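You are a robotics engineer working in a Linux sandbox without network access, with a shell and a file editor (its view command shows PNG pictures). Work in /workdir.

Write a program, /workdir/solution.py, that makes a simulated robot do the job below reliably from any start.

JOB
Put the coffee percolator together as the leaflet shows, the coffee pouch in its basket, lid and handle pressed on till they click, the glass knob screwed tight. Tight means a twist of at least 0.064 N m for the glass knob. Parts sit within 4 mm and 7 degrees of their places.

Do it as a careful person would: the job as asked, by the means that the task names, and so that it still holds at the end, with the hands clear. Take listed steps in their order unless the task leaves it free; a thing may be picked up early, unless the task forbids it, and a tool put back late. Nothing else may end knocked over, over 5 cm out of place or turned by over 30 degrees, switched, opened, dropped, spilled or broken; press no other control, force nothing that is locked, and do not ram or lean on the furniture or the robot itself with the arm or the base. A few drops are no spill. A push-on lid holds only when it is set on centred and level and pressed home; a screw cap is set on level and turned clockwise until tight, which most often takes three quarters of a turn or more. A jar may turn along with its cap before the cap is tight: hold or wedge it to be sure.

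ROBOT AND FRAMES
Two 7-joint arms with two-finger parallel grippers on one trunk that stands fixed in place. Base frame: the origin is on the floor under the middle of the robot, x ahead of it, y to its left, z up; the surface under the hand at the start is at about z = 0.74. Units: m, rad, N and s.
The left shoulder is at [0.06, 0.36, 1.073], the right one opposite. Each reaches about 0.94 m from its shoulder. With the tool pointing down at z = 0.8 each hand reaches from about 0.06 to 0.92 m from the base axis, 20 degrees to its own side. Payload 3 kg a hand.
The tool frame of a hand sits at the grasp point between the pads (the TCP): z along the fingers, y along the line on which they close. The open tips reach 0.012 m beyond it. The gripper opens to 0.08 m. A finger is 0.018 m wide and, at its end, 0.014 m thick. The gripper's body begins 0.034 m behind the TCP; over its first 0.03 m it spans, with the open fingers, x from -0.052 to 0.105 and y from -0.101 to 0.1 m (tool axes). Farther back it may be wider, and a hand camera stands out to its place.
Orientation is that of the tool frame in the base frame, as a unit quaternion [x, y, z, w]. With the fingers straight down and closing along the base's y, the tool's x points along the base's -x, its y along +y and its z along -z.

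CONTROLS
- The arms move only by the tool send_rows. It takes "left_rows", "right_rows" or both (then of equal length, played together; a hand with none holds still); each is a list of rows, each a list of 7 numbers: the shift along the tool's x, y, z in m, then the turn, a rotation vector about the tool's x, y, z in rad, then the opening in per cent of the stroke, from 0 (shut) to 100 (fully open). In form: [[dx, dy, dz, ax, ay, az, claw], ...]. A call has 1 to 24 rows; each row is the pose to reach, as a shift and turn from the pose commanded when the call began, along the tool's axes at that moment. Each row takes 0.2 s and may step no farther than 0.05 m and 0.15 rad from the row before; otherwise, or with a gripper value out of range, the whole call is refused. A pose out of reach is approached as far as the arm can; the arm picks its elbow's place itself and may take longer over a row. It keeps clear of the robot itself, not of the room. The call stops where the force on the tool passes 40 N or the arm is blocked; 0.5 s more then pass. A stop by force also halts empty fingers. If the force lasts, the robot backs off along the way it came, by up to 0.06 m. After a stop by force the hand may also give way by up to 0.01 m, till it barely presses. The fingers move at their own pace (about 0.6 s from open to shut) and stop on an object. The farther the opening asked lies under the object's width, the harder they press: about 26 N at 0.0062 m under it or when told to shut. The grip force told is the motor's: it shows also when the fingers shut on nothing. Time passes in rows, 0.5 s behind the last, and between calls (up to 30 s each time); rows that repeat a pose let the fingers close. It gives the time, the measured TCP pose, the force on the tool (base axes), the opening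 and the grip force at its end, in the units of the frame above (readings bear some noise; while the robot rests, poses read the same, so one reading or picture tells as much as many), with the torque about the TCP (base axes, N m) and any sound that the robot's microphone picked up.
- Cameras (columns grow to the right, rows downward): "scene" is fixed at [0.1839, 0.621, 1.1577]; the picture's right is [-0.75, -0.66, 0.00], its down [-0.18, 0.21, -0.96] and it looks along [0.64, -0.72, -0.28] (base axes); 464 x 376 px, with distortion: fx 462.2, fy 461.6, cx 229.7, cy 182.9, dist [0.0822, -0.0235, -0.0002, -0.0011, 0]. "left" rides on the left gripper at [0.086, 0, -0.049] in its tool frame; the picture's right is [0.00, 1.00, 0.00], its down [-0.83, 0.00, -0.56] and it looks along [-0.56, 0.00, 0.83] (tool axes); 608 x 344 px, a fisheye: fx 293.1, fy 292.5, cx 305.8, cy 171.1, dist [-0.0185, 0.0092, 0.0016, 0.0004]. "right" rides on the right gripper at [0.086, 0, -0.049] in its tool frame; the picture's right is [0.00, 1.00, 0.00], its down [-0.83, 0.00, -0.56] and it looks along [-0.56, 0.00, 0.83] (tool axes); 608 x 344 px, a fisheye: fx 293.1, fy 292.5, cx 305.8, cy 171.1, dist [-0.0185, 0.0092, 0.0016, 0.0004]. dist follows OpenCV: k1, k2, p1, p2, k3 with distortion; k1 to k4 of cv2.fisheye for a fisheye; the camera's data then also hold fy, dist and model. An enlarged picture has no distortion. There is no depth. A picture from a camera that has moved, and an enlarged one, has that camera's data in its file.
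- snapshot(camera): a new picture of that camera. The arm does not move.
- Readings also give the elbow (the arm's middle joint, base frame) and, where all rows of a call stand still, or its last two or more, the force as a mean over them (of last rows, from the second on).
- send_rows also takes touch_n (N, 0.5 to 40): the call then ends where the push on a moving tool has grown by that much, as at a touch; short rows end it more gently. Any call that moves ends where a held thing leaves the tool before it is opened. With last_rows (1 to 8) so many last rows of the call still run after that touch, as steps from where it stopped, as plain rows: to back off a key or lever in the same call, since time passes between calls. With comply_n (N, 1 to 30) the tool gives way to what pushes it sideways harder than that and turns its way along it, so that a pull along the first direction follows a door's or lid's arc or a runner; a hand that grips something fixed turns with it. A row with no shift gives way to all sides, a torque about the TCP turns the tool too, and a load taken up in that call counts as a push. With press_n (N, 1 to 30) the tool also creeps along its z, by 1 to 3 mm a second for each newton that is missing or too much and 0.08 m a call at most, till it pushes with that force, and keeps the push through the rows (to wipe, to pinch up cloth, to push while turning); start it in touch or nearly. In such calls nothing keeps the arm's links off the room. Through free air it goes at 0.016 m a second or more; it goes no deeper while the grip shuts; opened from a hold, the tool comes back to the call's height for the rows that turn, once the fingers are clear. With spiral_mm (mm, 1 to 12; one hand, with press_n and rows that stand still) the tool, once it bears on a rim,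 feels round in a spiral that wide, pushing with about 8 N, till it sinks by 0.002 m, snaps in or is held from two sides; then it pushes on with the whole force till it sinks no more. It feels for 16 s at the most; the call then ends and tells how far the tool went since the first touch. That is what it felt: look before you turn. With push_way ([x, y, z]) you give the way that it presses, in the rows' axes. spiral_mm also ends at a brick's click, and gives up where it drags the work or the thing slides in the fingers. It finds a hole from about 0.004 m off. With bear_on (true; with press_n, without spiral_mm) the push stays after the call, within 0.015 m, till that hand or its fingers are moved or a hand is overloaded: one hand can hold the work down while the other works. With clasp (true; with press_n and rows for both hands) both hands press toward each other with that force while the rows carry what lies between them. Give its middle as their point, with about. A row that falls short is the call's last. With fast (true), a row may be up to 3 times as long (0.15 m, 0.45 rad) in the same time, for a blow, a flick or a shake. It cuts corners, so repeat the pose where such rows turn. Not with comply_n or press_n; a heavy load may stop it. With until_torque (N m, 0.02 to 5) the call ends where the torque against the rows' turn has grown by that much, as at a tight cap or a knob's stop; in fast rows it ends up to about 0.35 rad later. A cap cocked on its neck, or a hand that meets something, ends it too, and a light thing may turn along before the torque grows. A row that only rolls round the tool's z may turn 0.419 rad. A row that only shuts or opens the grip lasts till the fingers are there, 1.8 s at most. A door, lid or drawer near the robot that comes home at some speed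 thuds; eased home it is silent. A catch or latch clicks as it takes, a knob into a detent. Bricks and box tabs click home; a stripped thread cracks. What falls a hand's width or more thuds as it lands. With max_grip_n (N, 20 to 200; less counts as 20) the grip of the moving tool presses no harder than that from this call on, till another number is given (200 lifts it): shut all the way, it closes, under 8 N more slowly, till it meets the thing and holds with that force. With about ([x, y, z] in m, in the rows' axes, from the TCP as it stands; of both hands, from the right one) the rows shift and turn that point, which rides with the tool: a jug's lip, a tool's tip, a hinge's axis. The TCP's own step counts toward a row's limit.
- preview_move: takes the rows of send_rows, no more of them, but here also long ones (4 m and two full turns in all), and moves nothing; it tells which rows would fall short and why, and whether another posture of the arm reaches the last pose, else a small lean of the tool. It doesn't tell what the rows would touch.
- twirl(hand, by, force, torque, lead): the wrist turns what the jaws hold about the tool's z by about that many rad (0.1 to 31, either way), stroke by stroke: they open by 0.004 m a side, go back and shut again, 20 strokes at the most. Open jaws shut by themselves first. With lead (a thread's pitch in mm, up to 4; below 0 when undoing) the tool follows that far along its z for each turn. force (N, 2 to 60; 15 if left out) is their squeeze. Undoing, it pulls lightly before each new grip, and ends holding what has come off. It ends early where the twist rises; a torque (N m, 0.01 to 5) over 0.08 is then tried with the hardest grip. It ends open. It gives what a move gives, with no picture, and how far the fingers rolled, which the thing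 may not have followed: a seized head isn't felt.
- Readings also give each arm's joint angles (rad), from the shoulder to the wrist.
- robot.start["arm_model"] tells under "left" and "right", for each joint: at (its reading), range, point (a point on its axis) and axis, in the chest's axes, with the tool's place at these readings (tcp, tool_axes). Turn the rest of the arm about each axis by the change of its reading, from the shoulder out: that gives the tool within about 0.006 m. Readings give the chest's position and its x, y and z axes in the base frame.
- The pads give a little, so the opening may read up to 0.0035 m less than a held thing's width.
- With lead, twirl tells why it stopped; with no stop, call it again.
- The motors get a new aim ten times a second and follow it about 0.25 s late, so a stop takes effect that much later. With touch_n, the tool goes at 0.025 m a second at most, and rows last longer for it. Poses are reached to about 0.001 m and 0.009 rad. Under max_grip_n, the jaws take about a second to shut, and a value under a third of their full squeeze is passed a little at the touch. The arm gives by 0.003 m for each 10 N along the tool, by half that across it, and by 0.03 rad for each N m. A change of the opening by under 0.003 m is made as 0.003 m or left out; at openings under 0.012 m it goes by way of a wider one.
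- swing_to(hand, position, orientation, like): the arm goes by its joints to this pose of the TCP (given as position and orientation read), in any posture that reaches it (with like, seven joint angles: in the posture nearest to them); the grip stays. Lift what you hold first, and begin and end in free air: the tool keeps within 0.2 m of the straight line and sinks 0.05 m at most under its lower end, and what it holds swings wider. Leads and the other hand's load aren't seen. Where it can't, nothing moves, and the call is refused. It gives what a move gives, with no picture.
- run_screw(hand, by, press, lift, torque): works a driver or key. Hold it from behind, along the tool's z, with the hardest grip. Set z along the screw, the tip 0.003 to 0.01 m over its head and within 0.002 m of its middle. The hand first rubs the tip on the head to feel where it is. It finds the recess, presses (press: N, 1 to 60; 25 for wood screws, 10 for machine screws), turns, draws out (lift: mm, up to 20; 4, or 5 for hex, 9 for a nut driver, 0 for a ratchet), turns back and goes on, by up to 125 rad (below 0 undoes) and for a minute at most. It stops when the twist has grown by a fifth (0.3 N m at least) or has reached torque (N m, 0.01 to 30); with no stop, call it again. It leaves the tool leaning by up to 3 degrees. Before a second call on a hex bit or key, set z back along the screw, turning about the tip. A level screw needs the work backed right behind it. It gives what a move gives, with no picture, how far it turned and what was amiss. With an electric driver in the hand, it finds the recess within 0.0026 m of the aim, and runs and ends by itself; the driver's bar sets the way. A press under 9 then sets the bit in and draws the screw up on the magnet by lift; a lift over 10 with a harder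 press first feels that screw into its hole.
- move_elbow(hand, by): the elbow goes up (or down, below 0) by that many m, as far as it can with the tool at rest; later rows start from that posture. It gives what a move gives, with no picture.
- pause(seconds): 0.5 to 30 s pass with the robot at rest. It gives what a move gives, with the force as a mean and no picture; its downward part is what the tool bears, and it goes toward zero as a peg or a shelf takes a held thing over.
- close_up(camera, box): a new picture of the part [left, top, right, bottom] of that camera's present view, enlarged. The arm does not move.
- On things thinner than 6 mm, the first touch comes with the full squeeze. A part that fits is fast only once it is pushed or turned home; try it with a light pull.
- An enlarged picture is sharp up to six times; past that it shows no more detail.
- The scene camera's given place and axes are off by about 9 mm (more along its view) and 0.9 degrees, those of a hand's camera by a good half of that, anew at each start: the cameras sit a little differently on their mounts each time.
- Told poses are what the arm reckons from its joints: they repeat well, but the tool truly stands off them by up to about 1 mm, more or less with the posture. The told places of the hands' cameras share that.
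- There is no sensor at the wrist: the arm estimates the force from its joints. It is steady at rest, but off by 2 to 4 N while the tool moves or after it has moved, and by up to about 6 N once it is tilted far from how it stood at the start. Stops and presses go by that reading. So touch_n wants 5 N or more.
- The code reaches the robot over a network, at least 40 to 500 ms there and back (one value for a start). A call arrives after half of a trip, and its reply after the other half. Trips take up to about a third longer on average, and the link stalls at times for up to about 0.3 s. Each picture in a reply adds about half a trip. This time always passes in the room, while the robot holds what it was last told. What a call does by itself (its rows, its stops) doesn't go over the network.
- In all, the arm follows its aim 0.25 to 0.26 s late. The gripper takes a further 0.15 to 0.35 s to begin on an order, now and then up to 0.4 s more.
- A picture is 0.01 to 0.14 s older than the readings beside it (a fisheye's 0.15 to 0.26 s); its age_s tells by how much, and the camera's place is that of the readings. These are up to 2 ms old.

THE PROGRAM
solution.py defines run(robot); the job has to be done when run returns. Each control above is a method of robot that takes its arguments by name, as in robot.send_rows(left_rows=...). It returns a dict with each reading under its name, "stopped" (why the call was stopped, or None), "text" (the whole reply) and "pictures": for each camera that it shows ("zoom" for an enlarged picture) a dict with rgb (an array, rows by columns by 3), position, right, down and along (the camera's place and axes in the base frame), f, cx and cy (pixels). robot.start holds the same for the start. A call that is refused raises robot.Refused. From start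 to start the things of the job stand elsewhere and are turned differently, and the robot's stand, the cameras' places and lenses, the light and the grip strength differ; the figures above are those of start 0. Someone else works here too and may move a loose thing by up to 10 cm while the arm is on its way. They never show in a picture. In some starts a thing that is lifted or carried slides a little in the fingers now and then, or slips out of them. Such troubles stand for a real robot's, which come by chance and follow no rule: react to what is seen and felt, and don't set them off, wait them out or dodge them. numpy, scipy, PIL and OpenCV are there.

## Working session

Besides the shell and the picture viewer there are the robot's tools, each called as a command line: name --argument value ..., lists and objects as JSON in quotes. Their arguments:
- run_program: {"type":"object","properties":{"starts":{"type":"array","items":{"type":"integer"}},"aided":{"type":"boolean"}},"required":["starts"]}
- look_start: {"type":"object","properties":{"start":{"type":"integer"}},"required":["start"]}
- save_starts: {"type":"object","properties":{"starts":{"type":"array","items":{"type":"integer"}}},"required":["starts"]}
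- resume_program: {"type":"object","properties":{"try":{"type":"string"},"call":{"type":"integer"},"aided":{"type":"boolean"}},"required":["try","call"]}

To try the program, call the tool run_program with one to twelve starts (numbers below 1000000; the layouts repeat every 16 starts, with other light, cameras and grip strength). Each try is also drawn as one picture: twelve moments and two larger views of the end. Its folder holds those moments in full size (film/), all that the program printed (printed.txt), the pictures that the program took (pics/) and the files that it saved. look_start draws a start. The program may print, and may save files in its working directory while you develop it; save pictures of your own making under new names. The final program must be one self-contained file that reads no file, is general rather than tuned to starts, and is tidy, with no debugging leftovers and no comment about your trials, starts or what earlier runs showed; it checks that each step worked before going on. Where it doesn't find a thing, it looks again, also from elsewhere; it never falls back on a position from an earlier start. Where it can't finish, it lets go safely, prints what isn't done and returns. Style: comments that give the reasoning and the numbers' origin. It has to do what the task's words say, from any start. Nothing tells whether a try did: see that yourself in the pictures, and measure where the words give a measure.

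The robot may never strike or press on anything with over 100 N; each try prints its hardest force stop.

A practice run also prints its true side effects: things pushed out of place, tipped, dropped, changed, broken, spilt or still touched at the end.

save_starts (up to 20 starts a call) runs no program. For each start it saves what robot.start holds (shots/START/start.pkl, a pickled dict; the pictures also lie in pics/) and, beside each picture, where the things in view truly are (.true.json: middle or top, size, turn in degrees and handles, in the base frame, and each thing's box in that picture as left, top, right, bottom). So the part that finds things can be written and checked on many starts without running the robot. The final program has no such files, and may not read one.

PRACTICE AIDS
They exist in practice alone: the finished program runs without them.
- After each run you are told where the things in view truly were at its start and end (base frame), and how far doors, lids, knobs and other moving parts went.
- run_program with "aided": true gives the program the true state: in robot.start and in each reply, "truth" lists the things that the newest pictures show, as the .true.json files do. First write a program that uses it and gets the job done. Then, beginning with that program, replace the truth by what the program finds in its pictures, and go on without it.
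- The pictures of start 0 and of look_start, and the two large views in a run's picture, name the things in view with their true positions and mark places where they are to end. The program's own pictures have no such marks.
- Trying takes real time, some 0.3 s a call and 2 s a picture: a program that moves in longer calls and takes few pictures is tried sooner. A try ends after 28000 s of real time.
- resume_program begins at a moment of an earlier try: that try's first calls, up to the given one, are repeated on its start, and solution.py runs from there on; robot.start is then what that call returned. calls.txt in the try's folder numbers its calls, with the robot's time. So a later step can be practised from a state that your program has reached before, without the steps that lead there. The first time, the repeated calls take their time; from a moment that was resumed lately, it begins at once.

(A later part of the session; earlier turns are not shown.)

```bash
cd /workdir && cat src/d_hands.py
```

```text
# ----------------------------------------------------------------------------------- hands


class Mishap(Exception):
    """A step went wrong, in a way that a new look and a new try may mend."""


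# From the task: the camera's place and axes in the tool frame, and how far the tips stand out.
CAMERA = np.array([0.086, 0.0, -0.049])
CAMERA_AXES = unit(np.array([[0, 1, 0], [-0.83, 0, -0.56], [-0.56, 0, 0.83]]))
TIPS = 0.012
# From the arm's model: the wrist lies behind the TCP and off the tool's axis, and at most so
# far from the shoulder.
WRIST_BEHIND, WRIST_ASIDE, STRETCH = 0.207, 0.088, 0.719


@dataclass(frozen=True)
class Pose:
    """Where the TCP is and how the hand is held. At yaw 0 the fingers point down with the
    camera on the robot's side. tilt swings the tips away from the camera's side, and roll
    lowers one finger. The yaw isn't wrapped, so it also tells how the wrist is wound."""
    position: np.ndarray
    yaw: float
    tilt: float = 0.0
    roll: float = 0.0

    @cached_property
    def axes(self):
        return Rotation.from_euler("ZXY", [self.yaw, self.roll, np.pi - self.tilt]).as_matrix()

    def angles(self):
        return np.array([self.yaw, self.tilt, self.roll])

    def moved(self, shift):
        return replace(self, position=self.position + shift)

    def outward(self, points):
        """Points of the tool frame in the base frame."""
        return self.position + points @ self.axes.T

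    def inward(self, points):
        return (points - self.position) @ self.axes

    def putting(self, point, target):
        """The hand held like this, with this point of the tool frame at the target."""
        return self.moved(target - self.outward(point))

    def way_to(self, goal, step):
        """Poses at even steps to the goal. Turns of 0.1 rad keep within the rows' limit, also
        in a long call about a changing axis."""
        shift, spin = goal.position - self.position, goal.angles() - self.angles()
        count = int(max(np.linalg.norm(shift) / step, np.abs(spin).sum() / 0.1)) + 1
        return [Pose(self.position + share * shift, *(self.angles() + share * spin))
                for share in np.arange(1, count + 1) / count]


def hand_boxes(opening):
    """The hand as boxes in the tool frame, each by two corners in mm. The first five, which
    are pads, fingers and palm, are those that the camera can see."""
    y = opening / 2 / MM
    return MM * np.array([[(-9, y, -9), (9, y + 15, 12)], [(-9, -y - 15, -9), (9, -y, 12)],
                          [(-11, y, -40), (11, y + 27, -9)], [(-11, -y - 27, -40), (11, -y, -9)],
                          [(-20, -104, -110), (20, 104, -35)],
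                          [(-54, -16, -88), (-29, 16, -43)],  # the box behind the palm
                          [(20, -14, -100), (110, 14, -62)], [(76, -14, -75), (98, 14, -45)],  # the camera
                          [(-48, -90, -WRIST_BEHIND / MM), (48, 90, -110)]])


@lru_cache(maxsize=None)
def hand_skin(opening):
    faces = []
    for low, high in hand_boxes(opening):
        lines = [np.linspace(a, b, int((b - a) / (2 * SKIN)) + 2) for a, b in zip(low, high)]
        points = np.array(list(product(*lines)))
        faces.append(points[(np.isclose(points, low) | np.isclose(points, high)).any(axis=1)])
    return np.vstack(faces)


def hand_screen(pose, opening):
    def hides(points, eye):
        start = pose.inward(eye)
        # Grown by 1.5 mm, lest a finger's own outline be taken for a part's.
        boxes = hand_boxes(opening)[:5, :, None] + np.array([-1.5 * MM, 1.5 * MM])[:, None, None]
        crossings = (boxes - start) / (pose.inward(points) - start + 1e-12)
        enter, leave = crossings.min(axis=1).max(axis=-1), crossings.max(axis=1).min(axis=-1)
        return ((enter < leave) & (enter < 1) & (leave > 0)).any(axis=0)
    return hides


# The under side of a ball as thick as the forearm.
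FOREARM = np.vstack([ring(0.07 * np.sin(a), -0.07 * np.cos(a), int(40 * np.sin(a)) + 1)
                     for a in np.linspace(0, np.pi / 2, 9)])


class Arm:
    """One arm, its camera and what it holds."""

    def __init__(self, robot, name):
        self.robot, self.name, self.side = robot, name, 1 if name == "left" else -1
        self.shoulder = np.array([0.06, 0.36 * self.side, 1.073])
        self.lens = robot.start["pictures"][name]
        self.mount, self.calibrated = np.zeros(6), False
        self.pose, self.opening = Pose(np.zeros(3), 0.0), 0.08
        # The part held, the pose and width of its grip, its place and skin in the tool frame.
        self.part = self.taken = self.span = self.hold = self.load = None
        self.clicked = False  # whether a catch has been heard to take
        self.read(robot.start)

    def read(self, reply):
        yaw, roll, pitch = Rotation.from_quat(reply[self.name + "_orientation"]).as_euler("ZXY")
        self.pose = Pose(np.array(reply[self.name + "_position"]), self.pose.yaw + wrap(yaw - self.pose.yaw),
                         wrap(np.pi - pitch), roll)
        self.width = reply[self.name + "_width"]
        self.clicked |= "snap" in reply["text"].partition("heard")[2]
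        if self.part and self.width < self.span / 2:
            part, self.part = self.part, None
            raise Mishap(f"the {part.name} is not in the fingers")

    # -- what it can reach

    def azimuth(self, point):
        return bearing(point - self.shoulder)

    def yaws(self, point):
        """The hand's yaws at a point, in steps of 15 degrees. By the arm's model the last joint
        goes 164 degrees either way from a middle that lies 45 degrees inward."""
        return self.azimuth(point) + np.radians(-45 * self.side + np.arange(-150, 151, 15))

    def wrist(self, pose):
        behind = pose.outward(-WRIST_BEHIND * UP)
        inward = self.shoulder - behind
        return behind + WRIST_ASIDE * unit(inward - (inward @ pose.axes[:, 2]) * pose.axes[:, 2])

    def spare_reach(self, pose):
        return STRETCH - np.linalg.norm(self.wrist(pose) - self.shoulder)

    def within_reach(self, pose, spare):
        return pose.moved(min(0.0, self.spare_reach(pose) - spare) * heading(self.azimuth(pose.position)))

    def works_at(self, pot):
        """Whether it can hold the longest part upright over a pot here, with reach to spare."""
        return self.spare_reach(Pose(pot.along(0.3), 0.0)) > 0.02

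    def skin(self, pose, opening):
        """Points on hand and forearm. The elbow is always up, so the straight line from the
        wrist to the shoulder is the lowest that the forearm can be."""
        wrist = self.wrist(pose)
        balls = [wrist + FOREARM + k * 0.06 * unit(self.shoulder - wrist) for k in range(4)]
        return np.vstack([pose.outward(hand_skin(round(opening, 3))), *balls])

    def body(self, pose):
        """The same with the load."""
        if not self.part:
            return self.skin(pose, self.opening)
        return np.vstack([self.skin(pose, self.span), pose.outward(self.load)])

    # -- moves

    def send(self, poses, **options):
        """One call through these poses. The rows count from the measured pose while the arm
        adds them to the commanded one, so each call also takes out the error of the last."""
        rows = [[*self.pose.inward(pose.position), *Rotation.from_matrix(self.pose.axes.T @ pose.axes).as_rotvec(),
                 100 * self.opening / 0.08] for pose in poses]
        reply = self.robot.send_rows(**{self.name + "_rows": np.array(rows).tolist()}, **options)
        self.read(reply)
        return reply

    def follow(self, goals, step=0.04):
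        """Go through free air by way of these poses."""
        goals, end = list(goals), goals[-1]
        for _ in range(10):
            rows, last = [], self.pose
            while goals and len(rows) < 24:
                rows += last.way_to(goals[0], step)
                last = goals.pop(0) if len(rows) <= 24 else last
            stopped = self.send(rows[:24])["stopped"]
            if stopped:
                raise Mishap(f"the {self.name} arm stopped: {stopped}")
            if not goals and np.linalg.norm(self.pose.position - end.position) < 4 * MM:
                return
            goals = goals or [end]
        raise Mishap(f"the {self.name} arm fell short")

    def settle(self, goal, tolerance):
        """Go to a pose close by, exactly; with a load, it is its foot that counts. Play in the
        joints leaves some 0.5 mm after each move, by chance, so it may take a few tries."""
        point = self.hold.foot if self.part else np.zeros(3)
        self.follow([goal], 0.02)
        for _ in range(6):
            if gap(self.pose.outward(point), goal.outward(point)) < tolerance:
                return
            self.send([self.pose.putting(point, goal.outward(point))])

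    def feel(self, z, force=8, step=4 * MM):
        """Go straight down to this height of the TCP, or till the push has grown by force. The
        reading is off by up to 4 N on the move, so less than twice that would stop on nothing."""
        rows = self.pose.way_to(replace(self.pose, position=at_height(self.pose.position, z)), step)
        for first in range(0, len(rows), 24):
            if self.send(rows[first:first + 24], touch_n=force)["stopped"]:
                break

    def rise(self, height):
        self.follow([self.within_reach(self.pose.moved(height * UP), 0.003)], 0.02)

    def unwind(self):
        """Back to the posture of the start, with the elbow up. The arm picks its elbow's place
        itself, and over many moves that drifts till a joint is at its end."""
        self.read(self.robot.swing_to(hand=self.name, position=self.pose.position.tolist(),
                                      orientation=Rotation.from_matrix(self.pose.axes).as_quat().tolist(),
                                      like=list(self.robot.start[self.name + "_joint angles"])))

    def set_jaws(self, opening, **options):
        self.opening = opening
        self.send([self.pose], **options)

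    def grip(self, part, place, skin, span):
        """Shut on the part, which is that wide there. The soft pouch gets the lightest grip."""
        self.set_jaws(0.0, max_grip_n=20 if part is POUCH else 200)
        if not -0.0035 - span / 10 < self.width - span < 0.003 or self.width < 0.001:
            raise Mishap(f"the fingers shut on {self.width / MM:.0f} mm, which isn't the {part.name}")
        self.note_grip(part, place, skin, span)

    def note_grip(self, part, place, skin, span):
        self.part, self.taken, self.span, self.load = part, self.pose, span, self.pose.inward(skin)
        self.note_hold(place)

    def note_hold(self, place):
        self.hold = Place(self.pose.inward(place.foot), place.axis @ self.pose.axes)

    def held(self, pose=None):
        pose = pose or self.pose
        return Place(pose.outward(self.hold.foot), pose.axes @ self.hold.axis)

    def upright(self, foot, yaw):
        """The pose that holds the part upright with its foot at this point."""
        x, y, z = self.hold.axis
        return Pose(foot, yaw, np.arctan2(-x, -z), np.arcsin(y)).putting(self.hold.foot, foot)

    def release(self):
        self.part = None
        self.set_jaws(gape(self.span))

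    # -- pictures

    def zoom(self, box):
        picture = self.robot.close_up(camera=self.name, box=[int(edge) for edge in box])["pictures"]["zoom"]
        return View(picture, self.mount, hand_screen(self.pose, self.width))

    def rest(self):
        """A fisheye's picture is up to 0.26 s old and the arm still swings after a move."""
        self.read(self.robot.pause(seconds=0.5))

    def look(self, points, margin):
        """An enlarged picture of these points with a margin round them."""
        x, y, z = ((self.pose.inward(points) - CAMERA) @ CAMERA_AXES.T).T
        # A fisheye puts a point as far from the picture's middle as its angle from the axis.
        pixels = self.lens["f"] * np.arctan2(np.hypot(x, y), z)[:, None] * unit(np.column_stack([x, y]))
        low, high = pixels.min(axis=0), pixels.max(axis=0)
        size = np.array(self.lens["rgb"].shape[1::-1])
        # Under 29 pixels to each side the picture would be enlarged over six times.
        half = np.clip((high - low).max() / 2 + self.lens["f"] * margin / z.mean(), 29, size.min() / 2)
        centre = np.clip((low + high) / 2 + [self.lens["cx"], self.lens["cy"]], half, size - half)
        return self.zoom([*(centre - half), *(centre + half)])


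def gape(span):
    """How far the jaws open round a thing this wide: 8 mm to each side."""
    return min(0.08, span + 0.016)
```

```bash
cd /workdir && cat src/e_table.py
```

```text
# ----------------------------------------------------------------------------------- table


class Relief:
    """How high some points stand over the table, as a map, grown by a margin."""

    CELL, CORNER, SIZE = 3 * MM, np.array([0.2, -0.9]), np.array([330, 560])

    def __init__(self, points, margin):
        heights = np.zeros(self.SIZE[::-1], np.float32)
        x, y = np.clip(np.round(self.cells(points)).astype(int), 0, self.SIZE - 1).T
        np.maximum.at(heights, (y, x), points[:, 2] - TABLE + margin)
        self.heights = cv2.dilate(heights, disc((margin + SKIN / 2) / self.CELL))

    def cells(self, points):
        return (points[:, :2] - self.CORNER) / self.CELL

    def headroom(self, points):
        """How far these points could go down before one meets something."""
        return (points[:, 2] - TABLE - sample(self.heights, self.cells(points))).min()


@dataclass(frozen=True)
class Grasp:
    """direct: held like this, the part can go on to the pot or, if it has fallen, be stood up."""
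    arm: Arm
    pose: Pose
    opening: float
    direct: bool
    cost: float


# Beyond these the camera, or on the other side the box behind the palm, comes down to the table.
TILTS = np.radians([0, 10, -10, 18, -18, 26, -26, 34, -34, -42])
# What it costs to pass other things this close, and to set a part down and take it anew.
CROWDING = ((0.02, 0.0), (0.01, 1.0), (0.005, 3.0), (0.002, 12.0))
RELAY = 6.0
BETWEEN = np.array([0.64, 0.0])  # the middle of where both hands reach, pointing down
FARTHEST = 0.91  # from a shoulder: how far over the table a leaning hand gets


def awkwardness(arm, pose, tilt, play):
    """Best is a hand at this tilt with reach to spare, little play between jaws and part, and
    the wrist not wound up."""
    return (5 * abs(pose.tilt - tilt) + 10 * abs(pose.roll) + 50 * max(0, 0.05 - arm.spare_reach(pose)) + 50 * play
            + 0.3 * abs(pose.yaw - arm.azimuth(pose.position)))


def wall_grips(arm, pot, height):
    """The ways to hold the open pot, with one finger inside. Near the rim its wall is 48.2 mm
    out and leans by 0.048 rad. Like the next two, this gives poses and openings."""
    for yaw, side, tilt in product(arm.yaws(pot.foot), (1, -1), TILTS[:5]):
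        wall = pot.along(height) + 0.0482 * heading(yaw + side * np.pi / 2)
        yield Pose(wall, yaw, tilt, 0.048 * side), gape(POT.width)


def standing_grips(arm, part, place, tilts):
    for yaw, tilt in product(arm.yaws(place.foot), tilts):
        pose = Pose(np.zeros(3), yaw, tilt)
        rise = -pose.outward(pad_corners(0))[:, 2].min() - TIPS
        yield pose.moved(place.along(part.grip + rise)), gape(part.width)


def lying_grips(arm, part, place, *choices):
    """The choices are: how far from its foot it is taken; the hand's yaw against its axis, which
    may be askew since the jaws turn it as they shut; the hand's tilt; and its roll."""
    yaws = arm.yaws(place.foot)
    for along, spin, tilt, roll in product(*choices):
        yaw = yaws.mean() + wrap(bearing(place.axis) + spin - yaws.mean())
        # Askew, the pads meet it by their edges, up to 17 mm from the TCP. If one of them passes
        # its end, the other one flicks it away.
        if yaws[0] <= yaw <= yaws[-1] and min(along, part.shape.height - along) > 0.008 + 0.032 * abs(np.sin(spin)):
            pose, opening = Pose(place.along(along), yaw, tilt, roll), gape(part.width) + 0.03 * abs(np.sin(spin))
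            rise = max(-3 * MM, TABLE + 2 * MM - pose.outward(pad_corners(opening))[:, 2].min())
            yield pose.moved(rise / pose.axes[2, 2] * pose.axes[:, 2]), opening


@lru_cache(maxsize=None)
def pad_corners(opening):
    return np.array([corner for box in hand_boxes(opening)[:2] for corner in product(*box.T)])


class Table:
    """What is known to stand where, and the ways and grips that keep clear of it."""

    def __init__(self, arms):
        self.arms = arms
        self.places = {}  # of the pot and of the parts that lie loose
        self.yaw = 0.0    # of the pot's pin
        self.fitted = []
        self.walls = np.zeros((0, 3))  # the tops of all else: leaflet, stove, other people's things
        self.strangers = Relief(self.walls, 0.0)  # the walls as they were before anything could fall
        self.front = 0.0
        self.duds = []    # sightings that a close look didn't bear out

    def without(self, part):
        table = copy(self)
        table.places = {other: place for other, place in self.places.items() if other is not part}
        return table

    def seat(self, part):
        out = PIN_OUT * heading(self.yaw) * (part is HANDLE)
        return Place(self.places[POT].along(part.seat) + out, UP)

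    def skin(self, part):
        skins = [part.shape.surface(self.places[part])]
        if part is POT:
            skins += [self.tube_skin(), *(inner.shape.surface(self.seat(inner)) for inner in self.fitted)]
        return np.vstack(skins)

    def tube_skin(self):
        centres, _, radii = tubes(self.places[POT], self.yaw)
        return np.vstack([centres + radii * way for way in (UP, -UP, *ring(1, 0, 8))])

    def obstacles(self):
        return np.vstack([self.walls, *(self.skin(part) for part in self.places)])

    def screens(self):
        return [part.shape.screen(place) for part, place in self.places.items()]

    # -- from wide views

    def survey(self, views):
        """Find the front edge, the pot, the loose parts and the walls anew."""
        self.front = np.median([front_edge(view) for view in views])
        spots = TABLE_SPOTS[TABLE_SPOTS[:, 0] > self.front]
        spots = spots[np.min([gap(spots, arm.shoulder) for arm in self.arms], axis=0) < FARTHEST]
        self.places, covered = {}, [np.zeros(view.light.shape[:2], np.float32) for view in views]
        # A small part looks like a piece of a big one, so the big ones claim their pixels first.
        # Faint sightings, and parts that have fallen over, have to wait for a second round.
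        for fallen, part in product((False, True), (POT, LID, BASKET, STEM, POUCH, PLATE, KNOB, HANDLE, SPRING)):
            if part in self.fitted or part in self.places:
                continue
            seen = [(view, place) for view, mask in zip(views, covered)
                    for place in sightings(view, mask, part, spots, fallen)]
            place = max((replace(place, match=self.credit(part, view, place, seen)) for view, place in seen),
                        key=lambda place: place.match, default=None)
            if not place or place.match < (0.3 if fallen or part is POT else 0.6):
                continue
            if part is POT:
                self.yaw = pot_yaw(views, place)
            self.places[part] = at_rest(part, place)
            covered = [np.maximum(mask, view.silhouette(self.skin(part))) for view, mask in zip(views, covered)]
        self.walls = walls(views, covered, self.front)

    def credit(self, part, view, place, seen):
        """A sighting counts for more where another view has it too, and for less where it has
        misled before or where something else has stood from the start."""
        def same(other):
            return gap(middle(part, place), middle(part, other)) < 0.02

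        second = max((other.match for source, other in seen if source is not view and same(other)), default=0.0)
        doubts = sum(name is part and same(dud) for name, dud in self.duds)
        doubts += self.strangers.headroom(at_height(middle(part, place), TABLE)[None]) < 0
        return (place.match + second / 2) * 0.6 ** doubts

    # -- plans

    def handhold(self, part):
        """What the fingers shut on to take the part: the closed pot goes by its lid or knob."""
        return self.fitted[-1] if part is POT and LID in self.fitted else part

    def direct_grips(self, arm, part):
        """The ways to hold a part so that it can go on to the pot or, if it has fallen, be stood
        up; and the ways to hold the pot."""
        place, top = self.places[part], self.handhold(part)
        if top is POT:  # with the basket in, only the tips find room, 2.5 mm over the plate
            return wall_grips(arm, place, PLATE.seat + 4.5 * MM + TIPS if BASKET in self.fitted else POT.grip)
        if part is POT:
            return standing_grips(arm, top, self.seat(top), TILTS)
        # To come upright, a lying part has to have its top on the camera's side. The handle is
        # fitted by the right hand, held level. The others are stood on the table, which the hand
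        # only gets near enough to if it leans the other way now.
        if part is HANDLE:
            return lying_grips(arm, part, place, part.lying[1:], [np.pi], [0], [0]) if place.lies() and arm.side < 0 else ()
        if place.lies():
            return lying_grips(arm, part, place, part.lying[1:], [np.pi], TILTS[TILTS > 0.3], [0])
        return standing_grips(arm, part, place, [0]) if POT in self.places and arm.works_at(self.places[POT]) else ()

    def relay_grips(self, arm, part):
        """The ways to hold a part just to move it."""
        place = self.places[part]
        if part is POT:
            return ()
        if not place.lies():
            return standing_grips(arm, part, place, TILTS)
        ends = [share * part.shape.height for share in (0.27, 0.85) if part in (STEM, HANDLE)]
        spins = np.add.outer([0, np.pi], [0, 0.25, -0.25, 0.5, -0.5]).ravel()
        return lying_grips(arm, part, place, [part.lying[1], *ends], spins, TILTS, (0, 0.2, -0.2))

    def offers(self, part, direct):
        """The grasps that are in reach, cheapest first, before crowding is counted."""
        snug = gape(self.handhold(part).width)
        tilt = 0.5 * (direct and part is not HANDLE and self.places[part].lies())
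        grips = self.direct_grips if direct else self.relay_grips
        grasps = [Grasp(arm, pose, opening, direct, RELAY * (not direct) + awkwardness(arm, pose, tilt, opening - snug))
                  for arm in self.arms if arm.calibrated
                  for pose, opening in grips(arm, part) if arm.spare_reach(pose) > 0.012]
        return sorted(grasps, key=lambda grasp: grasp.cost)

    def grasp(self, part, limit=np.inf, relay=True):
        """The cheapest way to take the part that is clear and costs less than limit, or None."""
        best, reliefs = None, []
        for direct in (True, False):
            for offer in self.offers(part, direct) if direct or relay and limit > RELAY else ():
                if offer.cost >= limit:
                    break
                if not reliefs:
                    points = self.without(part).obstacles()
                    points = np.vstack([points, self.tube_skin()]) if part is POT else points
                    reliefs = [(Relief(points, margin), extra) for margin, extra in CROWDING]
                skin = offer.arm.skin(offer.pose, offer.opening)
                cost = offer.cost + next((extra for relief, extra in reliefs if relief.headroom(skin) > 0), np.inf)
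                if cost < limit:
                    best, limit = replace(offer, cost=cost), cost
        return best

    def served(self, which=all):
        """Whether all hands, or any, work at the pot."""
        return which(arm.works_at(self.places[POT]) for arm in self.arms)

    def room(self):
        """How far the loose parts keep from the pot's axis."""
        return min((gap(self.places[POT].foot, place.along(end)) for part, place in self.places.items()
                    if part is not POT for end in (0, part.shape.height)), default=np.inf)

    def crowd(self):
        """The loose parts that lie between the hands, from the middle outward."""
        apart = {part: gap(middle(part, place), BETWEEN) for part, place in self.places.items() if part is not POT}
        return sorted((part for part in apart if apart[part] < 0.2), key=apart.get)

    def movable(self, part, test):
        """Whether the part can be taken and set down such that the table then passes the test."""
        grasp = self.grasp(part)
        if not grasp:
            return False
        arm = copy(grasp.arm)
        arm.pose = grasp.pose
        arm.note_grip(part, self.places[part], self.skin(part), self.handhold(part).width)
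        return self.without(part).berth(arm, arm.pose, arm.pose.position, test) is not None

    def berth(self, arm, model, wish, suits):
        """A pose like the model, as near as can be to a wished point, that sets the held part on
        a free spot such that suits approves of the table as it would then be. Or None."""
        part, relief = arm.part, Relief(self.obstacles(), 0.015)
        centre, lies = middle(part, arm.hold), arm.held(model).lies()
        # Down till the part stands on the table, or the hand is 2 mm over it.
        lowest = min(model.outward(arm.load)[:, 2].min(), arm.skin(model, arm.span)[:, 2].min() - 2 * MM)
        # The table is known to be there before the robot, and between the things that stand on it.
        sides = [-0.25, 0.25, arm.taken.outward(centre)[1], *(place.foot[1] for place in self.places.values())]
        spots = at_height([0.72, 0.0], model.outward(centre)[2] + TABLE - lowest) + grid((0.18, 0.6, 0), 0.015)
        spots = spots[(spots[:, 1] > min(sides) - 0.05) & (spots[:, 1] < max(sides) + 0.01)]
        for spot in spots[np.argsort(gap(spots, wish))]:
            for yaw in sorted(arm.yaws(spot), key=lambda yaw: abs(yaw - model.yaw)):
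                pose = replace(model, yaw=yaw).putting(centre, spot)
                load = pose.outward(arm.load)
                if relief.headroom(load) < -3 * MM or load[load[:, 2] < TABLE + 0.03, 0].min() < self.front + 0.015:
                    break
                if arm.spare_reach(pose) > 0.012 and relief.headroom(arm.skin(pose, gape(arm.span))) > -3 * MM:
                    if suits(self.after(arm, pose)):
                        return pose
                    if not lies:  # it stands the same at any yaw
                        break
        return None

    def after(self, arm, pose):
        """The table as it is once the held part has been let go at this pose."""
        table = copy(self)
        table.places = {**self.places, arm.part: at_rest(arm.part, arm.held(pose))}
        table.yaw = self.yaw + (pose.yaw - arm.taken.yaw) * (arm.part is POT)
        return table

    def route(self, arm, goal):
        """The way to the goal, each pose raised till hand and load are clear. A load stays low,
        so that it takes no harm if it slips; an empty hand goes over the top of any part."""
        relief = Relief(self.obstacles(), 0.015)
        poses = [arm.pose, *arm.pose.way_to(goal, 0.02)]
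        needs = np.array([pose.position[2] + 0.01 - relief.headroom(arm.body(pose)) for pose in poses])
        end = max(goal.position[2], needs[-1])
        if not arm.part:
            needs = np.maximum(needs, 0.95)
        # The arm cuts corners, so it is up a step early and stays up a step late.
        apart = np.abs(np.subtract.outer(*[np.arange(len(poses))] * 2))
        heights = (needs - 0.03 * np.maximum(apart - 1, 0)).max(axis=1)
        heights = np.maximum(heights, [min(poses[0].position[2], pose.position[2]) for pose in poses])
        return [arm.within_reach(replace(pose, position=at_height(pose.position, z)), 0.004)
                for pose, z in zip([poses[0], *poses, goal, goal], [heights[0], *heights, heights[-1], end])]


def front_edge(view):
    """The x of the table's front edge: the best straight line across the view near the robot."""
    line = np.array([0.52, view.eye[1], TABLE]) + grid((0, 0.12, 0), 6 * MM)
    shifts = grid((0.08, 0, 0), 2 * MM)
    return line[0, 0] + shifts[view.support(line, np.tile([0, 1, 0], (len(line), 1)), shifts, 4 * MM).argmax(), 0]


def walls(views, covered, front):
    """The tops of whatever is neither table nor a known part. Each such patch counts as a convex
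    block, as high as the level at which the views see wood through it."""
    # The table's sheen is up to 0.25 less warm than the rest of it; paper and steel are greyer.
    grey = [cv2.morphologyEx((view.colours[1] < -0.25).astype(np.float32), cv2.MORPH_OPEN, disc(4)) for view in views]
    unknown = [mask * (1 - cv2.dilate(known, disc(8))) for mask, known in zip(grey, covered)]
    bare = [1 - cv2.morphologyEx(mask, cv2.MORPH_CLOSE, disc(10)) for mask in grey]

    def seen(masks, points):
        return np.any([(sample(mask, view.pixels(points)) > 0.5) & view.shows(points)
                       for view, mask in zip(views, masks)], axis=0)

    spots = np.array([0.8, -0.1, TABLE]) + grid((0.3, 0.78, 0), 6 * MM)
    rising = (spots[:, 0] > front + 0.01) & seen(unknown, spots) & ~seen(bare, spots)
    taken = rising.astype(np.uint8).reshape(len(np.unique(spots[:, 0])), -1)
    for _ in range(13):  # to 1.0 m, the top of the leaflet
        spots[rising, 2] += 0.02
        rising[rising] = ~seen(bare, spots[rising])
    for outline in cv2.findContours(taken, cv2.RETR_EXTERNAL, cv2.CHAIN_APPROX_SIMPLE)[0]:
        inside = cv2.fillConvexPoly(np.zeros_like(taken), cv2.convexHull(outline), 1).ravel() > 0
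        spots[inside, 2] = spots[inside, 2].max()
        if spots[inside, 0].min() > 0.8 and spots[inside, 2].max() > 0.95:
            # What stands so tall at the back is a leaflet. It leans back by 30 degrees; 26 are counted on.
            depth = 6 * MM * np.cumsum(inside.reshape(taken.shape), axis=0).ravel()
            spots[inside, 2] = np.minimum(spots[inside, 2], TABLE + 0.02 + 2 * depth[inside])
    return spots[spots[:, 2] > TABLE]
```

```bash
cd /workdir && sed -n 1,290p src/f_job.py
```

```text
# ------------------------------------------------------------------------------------- job


SEEN = 0.35         # a close look finds at least this share of the edges of a part that is there
SURE = 0.75         # a sighting from afar with less credit than this calls for more views
SEATED = 0.72       # on the pot it takes more: what lies under a part has up to 2/3 of its edges
HOVER = 0.07        # from this high over its grip, a part is in the middle of the hand's picture
# What is wished for when a thing is set down, and what will do: how far the parts keep from
# the pot's axis, and how much the next grasp costs.
ROOMS = (0.16, 0.145, 0.13, 0.115, 0.1, 0.0)
LIMITS = (1.3, RELAY, np.inf)
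# The right hand brings the handle level from its own side, so the pin is to face that way.
HANDLE_YAW = np.radians(-105)


def below(z):
    return lambda points, eye: points[:, 2] < z


class Job:
    def __init__(self, robot):
        self.robot = robot
        self.arms = self.left, self.right = Arm(robot, "left"), Arm(robot, "right")
        self.table = Table(self.arms)

    def clicked(self):
        return self.left.clicked or self.right.clicked

    # -- getting about

    def park(self, arm):
        """Before its shoulder and over everything, out of the other arm's way."""
        home = Pose(np.array([0.45, 0.43 * arm.side, 1.06]), 0.0)
        if np.linalg.norm(arm.pose.position - home.position) > 0.01:
            arm.follow(self.table.route(arm, home))
            arm.unwind()

    def go(self, arm, goal):
        """To the goal, or as low over it as is clear."""
        self.park(self.left if arm is self.right else self.right)
        arm.follow(self.table.route(arm, goal))

    def descend(self, arm, z):
        """Down to a height at which nothing should be in the way."""
        if arm.pose.position[2] > z + MM:
            arm.feel(z)
        if arm.pose.position[2] > z + 3 * MM:
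            raise Mishap(f"the {arm.name} hand met something on its way down")

    def by_nearness(self):
        return sorted(self.arms, key=lambda arm: gap(arm.shoulder, self.table.places[POT].foot))

    def yaw_at_pot(self, arm, wish, spare=0):
        """The nearest yaw that the hand can take there, with spare steps left to turn clockwise."""
        return min(arm.yaws(self.table.places[POT].foot)[spare:], key=lambda yaw: abs(wrap(yaw - wish)))

    # -- looking

    def search(self, part):
        """Look over the whole table, and from other places too till the pot and the part are
        found for sure. Tells whether they were."""
        table, views = self.table, []
        for x, shift in ((0.67, 0.0), (0.62, 0.11), (0.70, -0.08)):
            for arm, ys in ((self.left, (0.27, 0.04)), (self.right, (-0.19, -0.42))):
                for y in ys:
                    self.go(arm, arm.within_reach(Pose(np.array([x, y + shift, 1.09]), 0.0, -0.25), 0.02))
                    arm.rest()
                    height, width = arm.lens["rgb"].shape[:2]
                    views.append(arm.zoom([(width - height) / 2, 0, (width + height) / 2, height]))
            table.survey(views)
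            if all(thing in table.fitted or thing in table.places and table.places[thing].match > SURE
                   for thing in (POT, part)):
                return True
        if POT not in table.places:
            raise Mishap("the pot is nowhere to be seen")
        return False

    def look_in_pot(self, part):
        """A part that slipped over the pot may have dropped into its place."""
        self.table.fitted.append(part)
        if self.is_seated(self.by_nearness()[0], part):
            self.table.places.pop(part, None)
        else:
            self.table.fitted.remove(part)

    def calibrate(self, arm):
        """The cameras sit up to 6 mm off their told places, and the bores leave half a
        millimetre. The pot's rim, seen from all sides and two heights, tells the error."""
        pot, views = self.table.places[POT], []
        for spin, z, x, y in ((0, 1.04, 0, 0.06), (0, 1.04, 0, -0.06), (0, 0.95, 0, 0), (1.4, 0.98, 0.03, 0),
                              (2.8, 0.95, 0, 0), (2.8, 1.04, 0.03, 0), (1.4, 1.04, 0, 0)):
            pose = Pose(at_height(pot.foot, z), arm.azimuth(pot.foot) - arm.side * spin)
            self.go(arm, arm.within_reach(pose.moved(pose.axes @ [x, y, 0]), 0.02))
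            arm.rest()
            views.append(arm.look(pot.foot + RIM, 0.012))
        mount, pot, miss = calibrate(views, POT.shape, pot, [below(TABLE + POT.grip)])
        if miss > 1.5 * MM:
            raise Mishap(f"the {arm.name} camera's views of the pot differ by {miss / MM:.0f} mm")
        arm.mount, arm.calibrated, self.table.places[POT] = mount, True, pot

    def find(self, arm, part):
        """Measure a part on the table from where the hand is."""
        place = self.table.places[part]
        arm.rest()
        view = arm.look(part.shape.surface(place), 0.015)
        if part is POT:
            self.find_pot(view)
            return self.table.places[POT]
        guesses, centre = [place], middle(part, place)
        if place.lies() and part in ROUGH:  # from afar a short part looks the same any way up
            guesses += [rest.moved(at_height(centre, TABLE)) for rest in resting_places(part, True)[::3]]
        elif place.lies():                  # and a long one has ends that look alike, and a rough bearing
            guesses = [place.turned(end + spin, centre) for end, spin in product((0, np.pi), (0, 0.12, -0.12))]
        propped = part is STEM and place.lies()
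        found = max((locate([view], part.shape, guess, (0.015, 0.015, 0.01 * propped), 0.08 * guess.lies(),
                            self.table.without(part).screens()) for guess in guesses), key=lambda result: result.match)
        # The wide tolerance for a rough part lets more stray edges pass for its own.
        if found.match < SEEN + 0.2 * (part in ROUGH):
            self.table.duds.append((part, place))
            raise Mishap(f"the {part.name} is not where it was seen")
        self.table.places[part] = at_rest(part, found)
        return self.table.places[part]

    def find_pot(self, view, screens=()):
        """Measure the pot by its rim, or by the lid that covers it. The height is left as
        measured: the errors of a view drop out between things that were measured in it."""
        table = self.table
        top = LID if LID in table.fitted else POT
        if KNOB in table.fitted:
            screens = [*screens, KNOB.shape.screen(table.seat(KNOB))]
        found = locate([view], top.shape, table.seat(top), (0.012, 0.012, 2 * MM),
                       screens=[below(TABLE + POT.grip), *screens])
        if found.match < SEEN:
            raise Mishap(f"the {top.name} is not where it was seen")
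        table.places[POT] = at_rest(POT, found)
        return Place(found.along(-top.seat), UP)

    def measure_load(self, arm):
        """Measure the held part, which may have slid in the fingers."""
        part, guess = arm.part, arm.held()
        view = arm.look(part.shape.surface(guess), 0.012)
        if part in ROUGH:
            # Only its line of sight is sure. The fingers take a part within 1.5 mm, so one that
            # seems nearer to the camera than that has slid down.
            held = locate([view], part.shape, guess, (0.014, 0.014, 0))
            sight, level = middle(part, held) - view.eye, heading(arm.pose.yaw)
            held = held.moved(sight * max(0.0, (guess.foot - held.foot) @ level - 1.5 * MM) / (sight @ level))
        else:
            held = locate([view], part.shape, guess, (8 * MM, 8 * MM, 0.01), 0.04)
        if held.match < SEEN:
            raise Mishap(f"the {part.name} hangs askew in the fingers")
        arm.note_hold(held)

    def is_seated(self, arm, part):
        """Look, if need be from a second side, whether the part sits in its place."""
        table = self.table
        for swing in (0.0, 2.0):
            yaw = self.yaw_at_pot(arm, (table.yaw + np.pi if part is HANDLE else arm.pose.yaw) + swing)
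            # The deeper it lies in the pot, the steeper the look has to be.
            over = at_height(table.seat(part).foot, 0.99) + 0.03 * (part in (STEM, SPRING)) * heading(yaw)
            self.go(arm, arm.within_reach(Pose(over, yaw), 0.01))
            arm.rest()
            try:
                pot = self.find_pot(arm.look(table.places[POT].foot + RIM, 0.012))
            except Mishap:
                continue
            seat = table.seat(part).moved((pot.foot[2] - TABLE) * UP)
            screens = [other.shape.screen(table.seat(other)) for other in (POT, *table.fitted) if other is not part]
            sharp = part not in (*ROUGH, HANDLE)  # the handle is seen end on
            found = locate([arm.look(part.shape.surface(seat), 0.012)], part.shape, seat,
                           (5 * MM, 5 * MM, 6 * MM * sharp), 0.05 * sharp, screens)
            if (found.match > (SEEN if self.clicked() else SEATED) and found.axis[2] > np.cos(np.radians(7))
                    and np.linalg.norm(middle(part, found) - middle(part, seat)) < 4 * MM):
                return True
        return False

    # -- taking and setting down

    def pick(self, part, relay=True):
        """Take the part in the best way there is, and tell which that was. Without relay, any
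        direct grasp is preferred."""
        for _ in range(5):
            if part not in self.table.places:
                raise Mishap(f"the {part.name} is nowhere to be seen")
            grasp = self.table.grasp(part, relay=relay) or self.table.grasp(part)
            if not grasp:
                self.make_room(part)
                continue
            arm, guess = grasp.arm, self.table.places[part]
            hover = arm.within_reach(grasp.pose.moved(HOVER * UP), 0.005)
            self.go(arm, hover)
            arm.set_jaws(grasp.opening)
            self.descend(arm, hover.position[2])
            place = self.find(arm, part)
            # The plan holds as long as the part lies within its margins.
            if (np.linalg.norm(middle(part, place) - middle(part, guess)) < 4 * MM
                    and np.linalg.norm(place.axis - guess.axis) * part.shape.height < 5 * MM):
                break
        else:
            raise Mishap(f"the {part.name} doesn't keep still")
        spin = wrap(bearing(place.axis) - bearing(guess.axis)) * place.lies()
        pose = replace(grasp.pose, yaw=grasp.pose.yaw + spin).putting(grasp.pose.inward(guess.foot), place.foot)
        arm.settle(pose.moved(0.045 * UP), 0.8 * MM)
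        self.descend(arm, pose.position[2])
        if place.lies():  # flat pads turn it square to themselves
            axis = sloping(pose.yaw + np.pi * (heading(pose.yaw) @ place.axis < 0), np.arcsin(place.axis[2]))
            along = (pose.position - place.foot) @ place.axis
            self.table.places[part] = place = Place(place.along(along) - along * axis, axis)
        arm.grip(part, place, self.table.skin(part), self.table.handhold(part).width)
        del self.table.places[part]
        return grasp

    def set_down(self, arm, model, wish, *tests):
        """Put the held part, with the hand as in the model pose, on the free spot nearest to the
        wished one that passes the first test that any spot passes."""
        part, table = arm.part, self.table
        berth = next(filter(None, (table.berth(arm, model, wish, test) for test in tests)), None)
        if not berth:
            raise Mishap(f"there is no room to set the {part.name} down")
        self.go(arm, berth)
        arm.settle(replace(berth, position=at_height(berth.position, arm.pose.position[2])), MM)
        arm.feel(berth.position[2] - MM)
        if arm.pose.position[2] > berth.position[2] + 0.02:
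            raise Mishap(f"something is under the {part.name}")
        after = table.after(arm, arm.pose)
        table.places, table.yaw = after.places, after.yaw
        arm.release()
        arm.rise(0.05)

    def move_aside(self, things, test):
        """Move the first of these things that can be put where the table passes the test, and
        leave as much room round the pot as there is. Tells whether one could be."""
        table = self.table
        for thing in things:
            def passes(after):
                return test(after) and after.grasp(thing)

            if table.movable(thing, passes):
                arm = self.pick(thing).arm
                self.set_down(arm, arm.taken, BETWEEN if thing is POT else arm.taken.position,
                              *(lambda after, room=room: after.room() > room and passes(after) for room in ROOMS))
                return True
        return False

    def make_room(self, part):
        """Move a loose part or, failing that, the pot, if it keeps the hands from this one."""
        table = self.table
        blockers = [other for other in (*STEPS, POT)
                    if other is not part and other in table.places and table.without(other).grasp(part)]
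        for hands, limit in ((all, 2 * RELAY), (all, np.inf), (any, np.inf)):
            if self.move_aside(blockers, lambda after: after.served(hands) and after.grasp(part, limit)):
                self.search(part)
                return
        table.duds.append((part, table.places[part]))
        raise Mishap(f"no hand gets at the {part.name}")

    def place_pot(self):
        """Bring the pot to where both hands work at it, if need be after clearing the parts from
        there. Tells whether it was moved."""
        while not self.table.served():
            if self.move_aside([POT], Table.served):
                return True
            crowd = self.table.crowd()
            if not self.move_aside(crowd, lambda after: len(after.crowd()) < len(crowd)):
                break
        return False

    def clear_sweep(self):
        """The pot turns with the knob, and its bracket would catch a handle that lies within
        0.12 m of its axis. Tells whether something was moved."""
        return (self.table.without(KNOB).room() < 0.12
                and self.move_aside([HANDLE, POT], lambda after: after.served() and after.without(KNOB).room() > 0.13))

    def fetch(self, part):
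        """Get the part into a hand that can fit it. One that is far off or hemmed in is first
        taken with a leaning hand and set down within reach; one that has fallen is stood up."""
        for moves in range(5):
            grasp = self.pick(part, relay=moves < 2)
            arm, model = grasp.arm, grasp.arm.taken
            if part is HANDLE and not arm.held().lies():
                model = replace(model, tilt=-1.1)  # so steep that it lies down when it is let go
            elif grasp.direct and part is not HANDLE and arm.held().lies():
                model = arm.upright(model.position, model.yaw)
            elif grasp.direct:
                return arm
            self.set_down(arm, model, grasp.pose.position,
                          *(lambda after, limit=limit: after.grasp(part, limit, relay=False) for limit in LIMITS))
        raise Mishap(f"the {part.name} doesn't come within reach")
```

```bash
cd /workdir && sed -n 290,560p src/f_job.py
```

```text
        raise Mishap(f"the {part.name} doesn't come within reach")

    def regrip(self, arm, part, place, yaw):
        """Take hold of a part that is on the pot: the handle with a level hand."""
        pose = Pose(place.along(part.grip), yaw, -np.pi / 2 * (part is HANDLE))
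        before = pose.moved(-0.04 * pose.axes[:, 2])
        self.go(arm, before)
        arm.set_jaws(gape(part.width))
        arm.settle(before, 0.8 * MM)
        arm.send(arm.pose.way_to(pose, 4 * MM), touch_n=8)
        arm.grip(part, place, part.shape.surface(place), part.width)

    # -- fitting

    def aim(self, arm):
        """Measure the held part and what it goes onto from one pose, and give the point for its
        foot. Whatever error the camera has left is then the same for both."""
        part, table = arm.part, self.table
        # Held 35 mm off the pot's axis, the widest part just leaves the stem's tip in sight. That
        # is on the side that it comes from: nothing is carried across the open pot.
        yaw = self.yaw_at_pot(arm, bearing(arm.taken.position - table.places[POT].foot), spare=5 * (part is KNOB))
        top = table.skin(POT)[:, 2].max()
        self.go(arm, arm.upright(at_height(table.places[POT].foot, top + 0.027) + 0.035 * heading(yaw), yaw))
        arm.rest()
        self.measure_load(arm)
        screens = [part.shape.screen(arm.held())]
        pot = self.find_pot(arm.look(table.places[POT].foot + RIM, 0.012), screens)
        if part in (STEM, LID, KNOB):
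            return pot.along(part.seat)
        stem = Place(pot.along(STEM.seat), UP)
        view = arm.look(np.array([stem.along(STEM.shape.height - k) for k in (0, 0.015)]), 0.01)
        stem = locate([view], STEM.shape, stem, (4 * MM, 4 * MM, 0), screens=[below(stem.foot[2] + 0.125), *screens])
        if stem.match < SEEN:
            raise Mishap("the stem doesn't stand in the middle of the pot")
        return stem.along(part.seat - STEM.seat)

    def lower(self, arm, seat, entry, end, step=3 * MM):
        """Bring the held part's foot exactly over the seat, just over the height at which it
        enters, and feel down to the end. Gives how high over the seat it stopped."""
        yaw = arm.pose.yaw
        arm.follow([arm.upright(at_height(seat, max(arm.held().foot[2], seat[2] + entry + 0.012)), yaw)], 0.01)
        arm.settle(arm.upright(seat + (entry + 2.5 * MM) * UP, yaw), 0.3 * MM)
        arm.feel(arm.upright(seat + end * UP, yaw).position[2], step=step)
        return arm.held().foot[2] - seat[2]

    def thread(self, arm):
        """The stem into the pot, or a part down the stem."""
        part = arm.part
        entry = (POT.shape.height if part is STEM else STEM.seat + STEM.shape.height) - part.seat
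        for _ in range(4):
            seat = self.aim(arm)
            # The spring is let go before the palm meets the stem, the pouch before the fingers
            # meet the rim. Both are well on the stem by then, and slide down the last 4 or 5 cm.
            end = {SPRING: 0.04, POUCH: POT.shape.height + TIPS + 1.5 * MM - part.seat - arm.hold.foot[2]}.get(part, -MM)
            if self.lower(arm, seat, entry, end) < entry - 7 * MM:
                arm.release()
                return
            arm.rise(0.02)
        raise Mishap(f"the {part.name} doesn't go in")

    def press_home(self, arm):
        """Push down in small steps till it clicks. The catches take about 18 N."""
        if not self.clicked():
            arm.feel(arm.pose.position[2] - 0.04, force=26, step=MM)
        return self.clicked()

    def put_lid(self, arm):
        for _ in range(4):
            left = self.lower(arm, self.aim(arm), POT.shape.height - LID.seat, -2 * MM, MM)
            # On its catch it stands 1 mm high; cocked on the rim, 4 mm or more.
            if self.clicked() or left < 2.8 * MM and self.press_home(arm):
                arm.release()
                return
            arm.rise(0.02)
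        raise Mishap("the lid doesn't click home")

    def put_knob(self, arm):
        """Into the lid's neck, with a first stroke so that the thread has taken."""
        entry = LID.seat + LID.shape.height - KNOB.seat
        for _ in range(4):
            # On the thread it stands 4 mm high; on the neck's edge, 6 mm.
            if self.lower(arm, self.aim(arm), entry, 0.0, MM) < entry + 3 * MM:
                self.twist(arm, 1.2)
                return
            arm.rise(0.02)
        raise Mishap("the knob doesn't go into the lid")

    def twist(self, arm, angle):
        """One clockwise stroke about the pot's axis, under a push of 10 N."""
        axis = at_height(self.table.places[POT].foot, arm.pose.position[2])
        arm.send([replace(arm.pose, yaw=arm.pose.yaw - spin).putting(arm.pose.inward(axis), axis)
                  for spin in np.linspace(0, angle, 22)[1:]], press_n=10)
        arm.release()
        arm.rise(0.04)

    def screw(self, arm):
        """The arm can't feel a twist as small as the task asks for, but the pot can: pushed
        with 10 N, it takes about 0.3 N m to turn it on the table. So the knob is tight once it
        is all the way down and the pot turns along, and that also brings the pin round."""
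        table, before, tight = self.table, None, False
        start = arm.yaws(table.places[POT].foot).mean() + 1.2
        for _ in range(14):
            self.go(arm, Pose(at_height(table.places[POT].foot, 0.99), start))
            arm.rest()
            view = arm.look(table.places[POT].foot + ring(0.1, 0.09, 12), 0.005)
            pot = self.find_pot(view)
            table.yaw = pot_yaw([view], pot)
            knob = locate([arm.look(KNOB.shape.surface(table.seat(KNOB)), 0.01)], KNOB.shape,
                          Place(pot.along(KNOB.seat + 2 * MM), UP), (0, 0, 5 * MM),
                          screens=[LID.shape.screen(table.seat(LID))])
            if knob.match < SEATED:
                table.fitted.remove(KNOB)
                raise Mishap("the knob is not on the lid")
            down = knob.foot[2] - pot.foot[2] < KNOB.seat + 1.5 * MM
            tight = down and (tight or before is not None and abs(wrap(table.yaw - before)) > 0.3)
            if tight and abs(wrap(table.yaw - HANDLE_YAW)) < 0.4:
                return
            before = table.yaw
            self.regrip(arm, KNOB, knob, start)
            self.twist(arm, min(2.4, (table.yaw - HANDLE_YAW) % (2 * np.pi)) if tight else 2.4)
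        raise Mishap("the knob doesn't get tight")

    def hold_pot(self):
        """The pin stands outside the pot's foot, so the push on the handle would tip the pot.
        The left hand bears on the lid's far side with shut fingers, 38 mm out, where it is
        16 mm high under them."""
        arm, table = self.left, self.table
        yaw = self.yaw_at_pot(arm, table.yaw)

        def touch():
            return Pose(table.seat(LID).along(0.016 + TIPS) - 0.038 * heading(yaw), yaw)

        if arm.spare_reach(touch().moved(HOVER * UP)) < 0.005:
            return
        arm.follow(table.route(arm, touch().moved(HOVER * UP)))
        arm.set_jaws(0.0)
        self.find_pot(arm.look(table.places[POT].foot + RIM, 0.012))
        arm.settle(touch().moved(0.02 * UP), MM)
        arm.feel(touch().position[2] - 4 * MM, step=2 * MM)
        arm.send([arm.pose] * 8, press_n=12, bear_on=True)

    def find_pin(self, arm, yaw):
        """From 14 cm back the camera sees the pin over the top of the handle. It takes two
        views, 8 cm apart, to tell how far off it is."""
        table, views = self.table, []
        seat = table.seat(HANDLE)
        for aside in (0.04, -0.04):
            arm.follow([arm.upright(seat.along(0.045) + 0.13 * heading(yaw) + aside * heading(yaw + np.pi / 2), yaw)], 0.02)
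            arm.rest()
            views.append(arm.look(PIN.surface(seat), 0.016))
        pin = locate(views, PIN, seat, (0.015, 0.015, MM))
        if pin.match < SEEN:
            raise Mishap("the pin is not where it was seen")
        table.yaw = bearing(pin.foot - table.places[POT].foot)
        return pin.foot

    def handle_yaw(self):
        """The level hand fits the handle from up to 45 degrees off the way the pin faces."""
        return self.table.yaw + np.clip(wrap(HANDLE_YAW - self.table.yaw), -0.8, 0.8)

    def put_handle(self, arm):
        """With the hand level, down onto the pin."""
        yaw = self.handle_yaw()
        self.go(arm, arm.upright(self.table.seat(HANDLE).along(0.045) + 0.13 * heading(yaw), yaw))
        self.hold_pot()
        for _ in range(3):
            pin = self.find_pin(arm, yaw)
            self.measure_load(arm)
            if self.lower(arm, pin, PIN.height, 0.0, 2 * MM) > PIN.height - 6 * MM:
                arm.send([arm.pose] * 4, press_n=12, spiral_mm=4, push_way=(-arm.hold.axis).tolist())
            if arm.held().foot[2] - pin[2] < PIN.height - 6 * MM:
                break
            arm.rise(pin[2] + 0.045 - arm.held().foot[2])
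        else:
            raise Mishap("the handle doesn't go onto the pin")
        # The smooth wood slides in the grip at about 20 N, so the shut fingers press on its top.
        over = arm.pose.moved((HANDLE.shape.height + arm.hold.foot[0] + 0.02) * UP)
        arm.release()
        if not self.clicked():
            arm.follow([over], 0.02)
            arm.set_jaws(0.0)
            self.press_home(arm)
        arm.follow([over, over.moved(0.06 * heading(yaw))], 0.02)
        if not self.clicked():
            raise Mishap("the handle doesn't click home")

    # -- the steps

    def prepare(self):
        near, far = self.by_nearness()
        if not near.calibrated:
            self.calibrate(near)
        self.place_pot()
        if not far.calibrated:
            self.calibrate(far)
        self.search(POT)  # all else is yet to be placed with the calibrated cameras
        self.table.strangers = Relief(self.table.walls, 0.0)

    def fit(self, part):
        """Bring the part into its place, going on from wherever an earlier try has left it."""
        table, arm = self.table, self.by_nearness()[0]
        if part not in table.fitted:
            if self.place_pot() | (part is KNOB and self.clear_sweep()):
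                self.search(part)
            arm = self.fetch(part)
        elif part in (LID, HANDLE) and not self.clicked():  # it only dropped into place
            arm, yaw = (self.right, self.handle_yaw()) if part is HANDLE else (arm, arm.pose.yaw)
            self.regrip(arm, part, table.seat(part), yaw)
            table.fitted.remove(part)
        if arm.part:
            {LID: self.put_lid, KNOB: self.put_knob, HANDLE: self.put_handle}.get(part, self.thread)(arm)
            table.fitted.append(part)
        if part is KNOB:
            self.screw(arm)
        if not self.is_seated(arm, part):
            table.fitted.remove(part)
            raise Mishap(f"the {part.name} doesn't sit in its place")

    def clear_off(self):
        """Empty the hands and park them."""
        for arm in self.arms:
            try:
                if arm.part:
                    self.set_down(arm, arm.taken, arm.taken.position, lambda after: True)
            except Mishap:  # it is gone, or it rests on something: more moves would only drag it
                arm.part = None
            arm.set_jaws(min(0.08, max(0.03, arm.width + 0.008 * (arm.opening == 0))))
        for arm in self.arms:
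            self.park(arm)

    def step(self, part):
        """Do the step for a part. After a mishap all is looked at anew, since what was known
        may be the cause. Tells whether the step is done."""
        self.left.clicked = self.right.clicked = False
        for tries in range(12):
            try:
                self.clear_off()
                if tries or part not in self.table.places:
                    if not self.search(part) and part not in (POT, *self.table.fitted):
                        self.look_in_pot(part)
                self.prepare() if part is POT else self.fit(part)
                return True
            except (Mishap, self.robot.Refused) as trouble:
                print(f"Trouble: {trouble}.")
        return False

    def withdraw(self):
        for _ in range(3):
            try:
                return self.clear_off()
            except (Mishap, self.robot.Refused) as trouble:
                print(f"Trouble: {trouble}.")

    def run(self):
        steps = [POT, *STEPS]
        while steps and self.step(steps[0]):
            del steps[0]
        self.withdraw()
        left = [part.name for part in steps if part is not POT]
        print("Not fitted: " + ", ".join(left) + "." if left else "The percolator is put together.")


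def run(robot):
    Job(robot).run()
```

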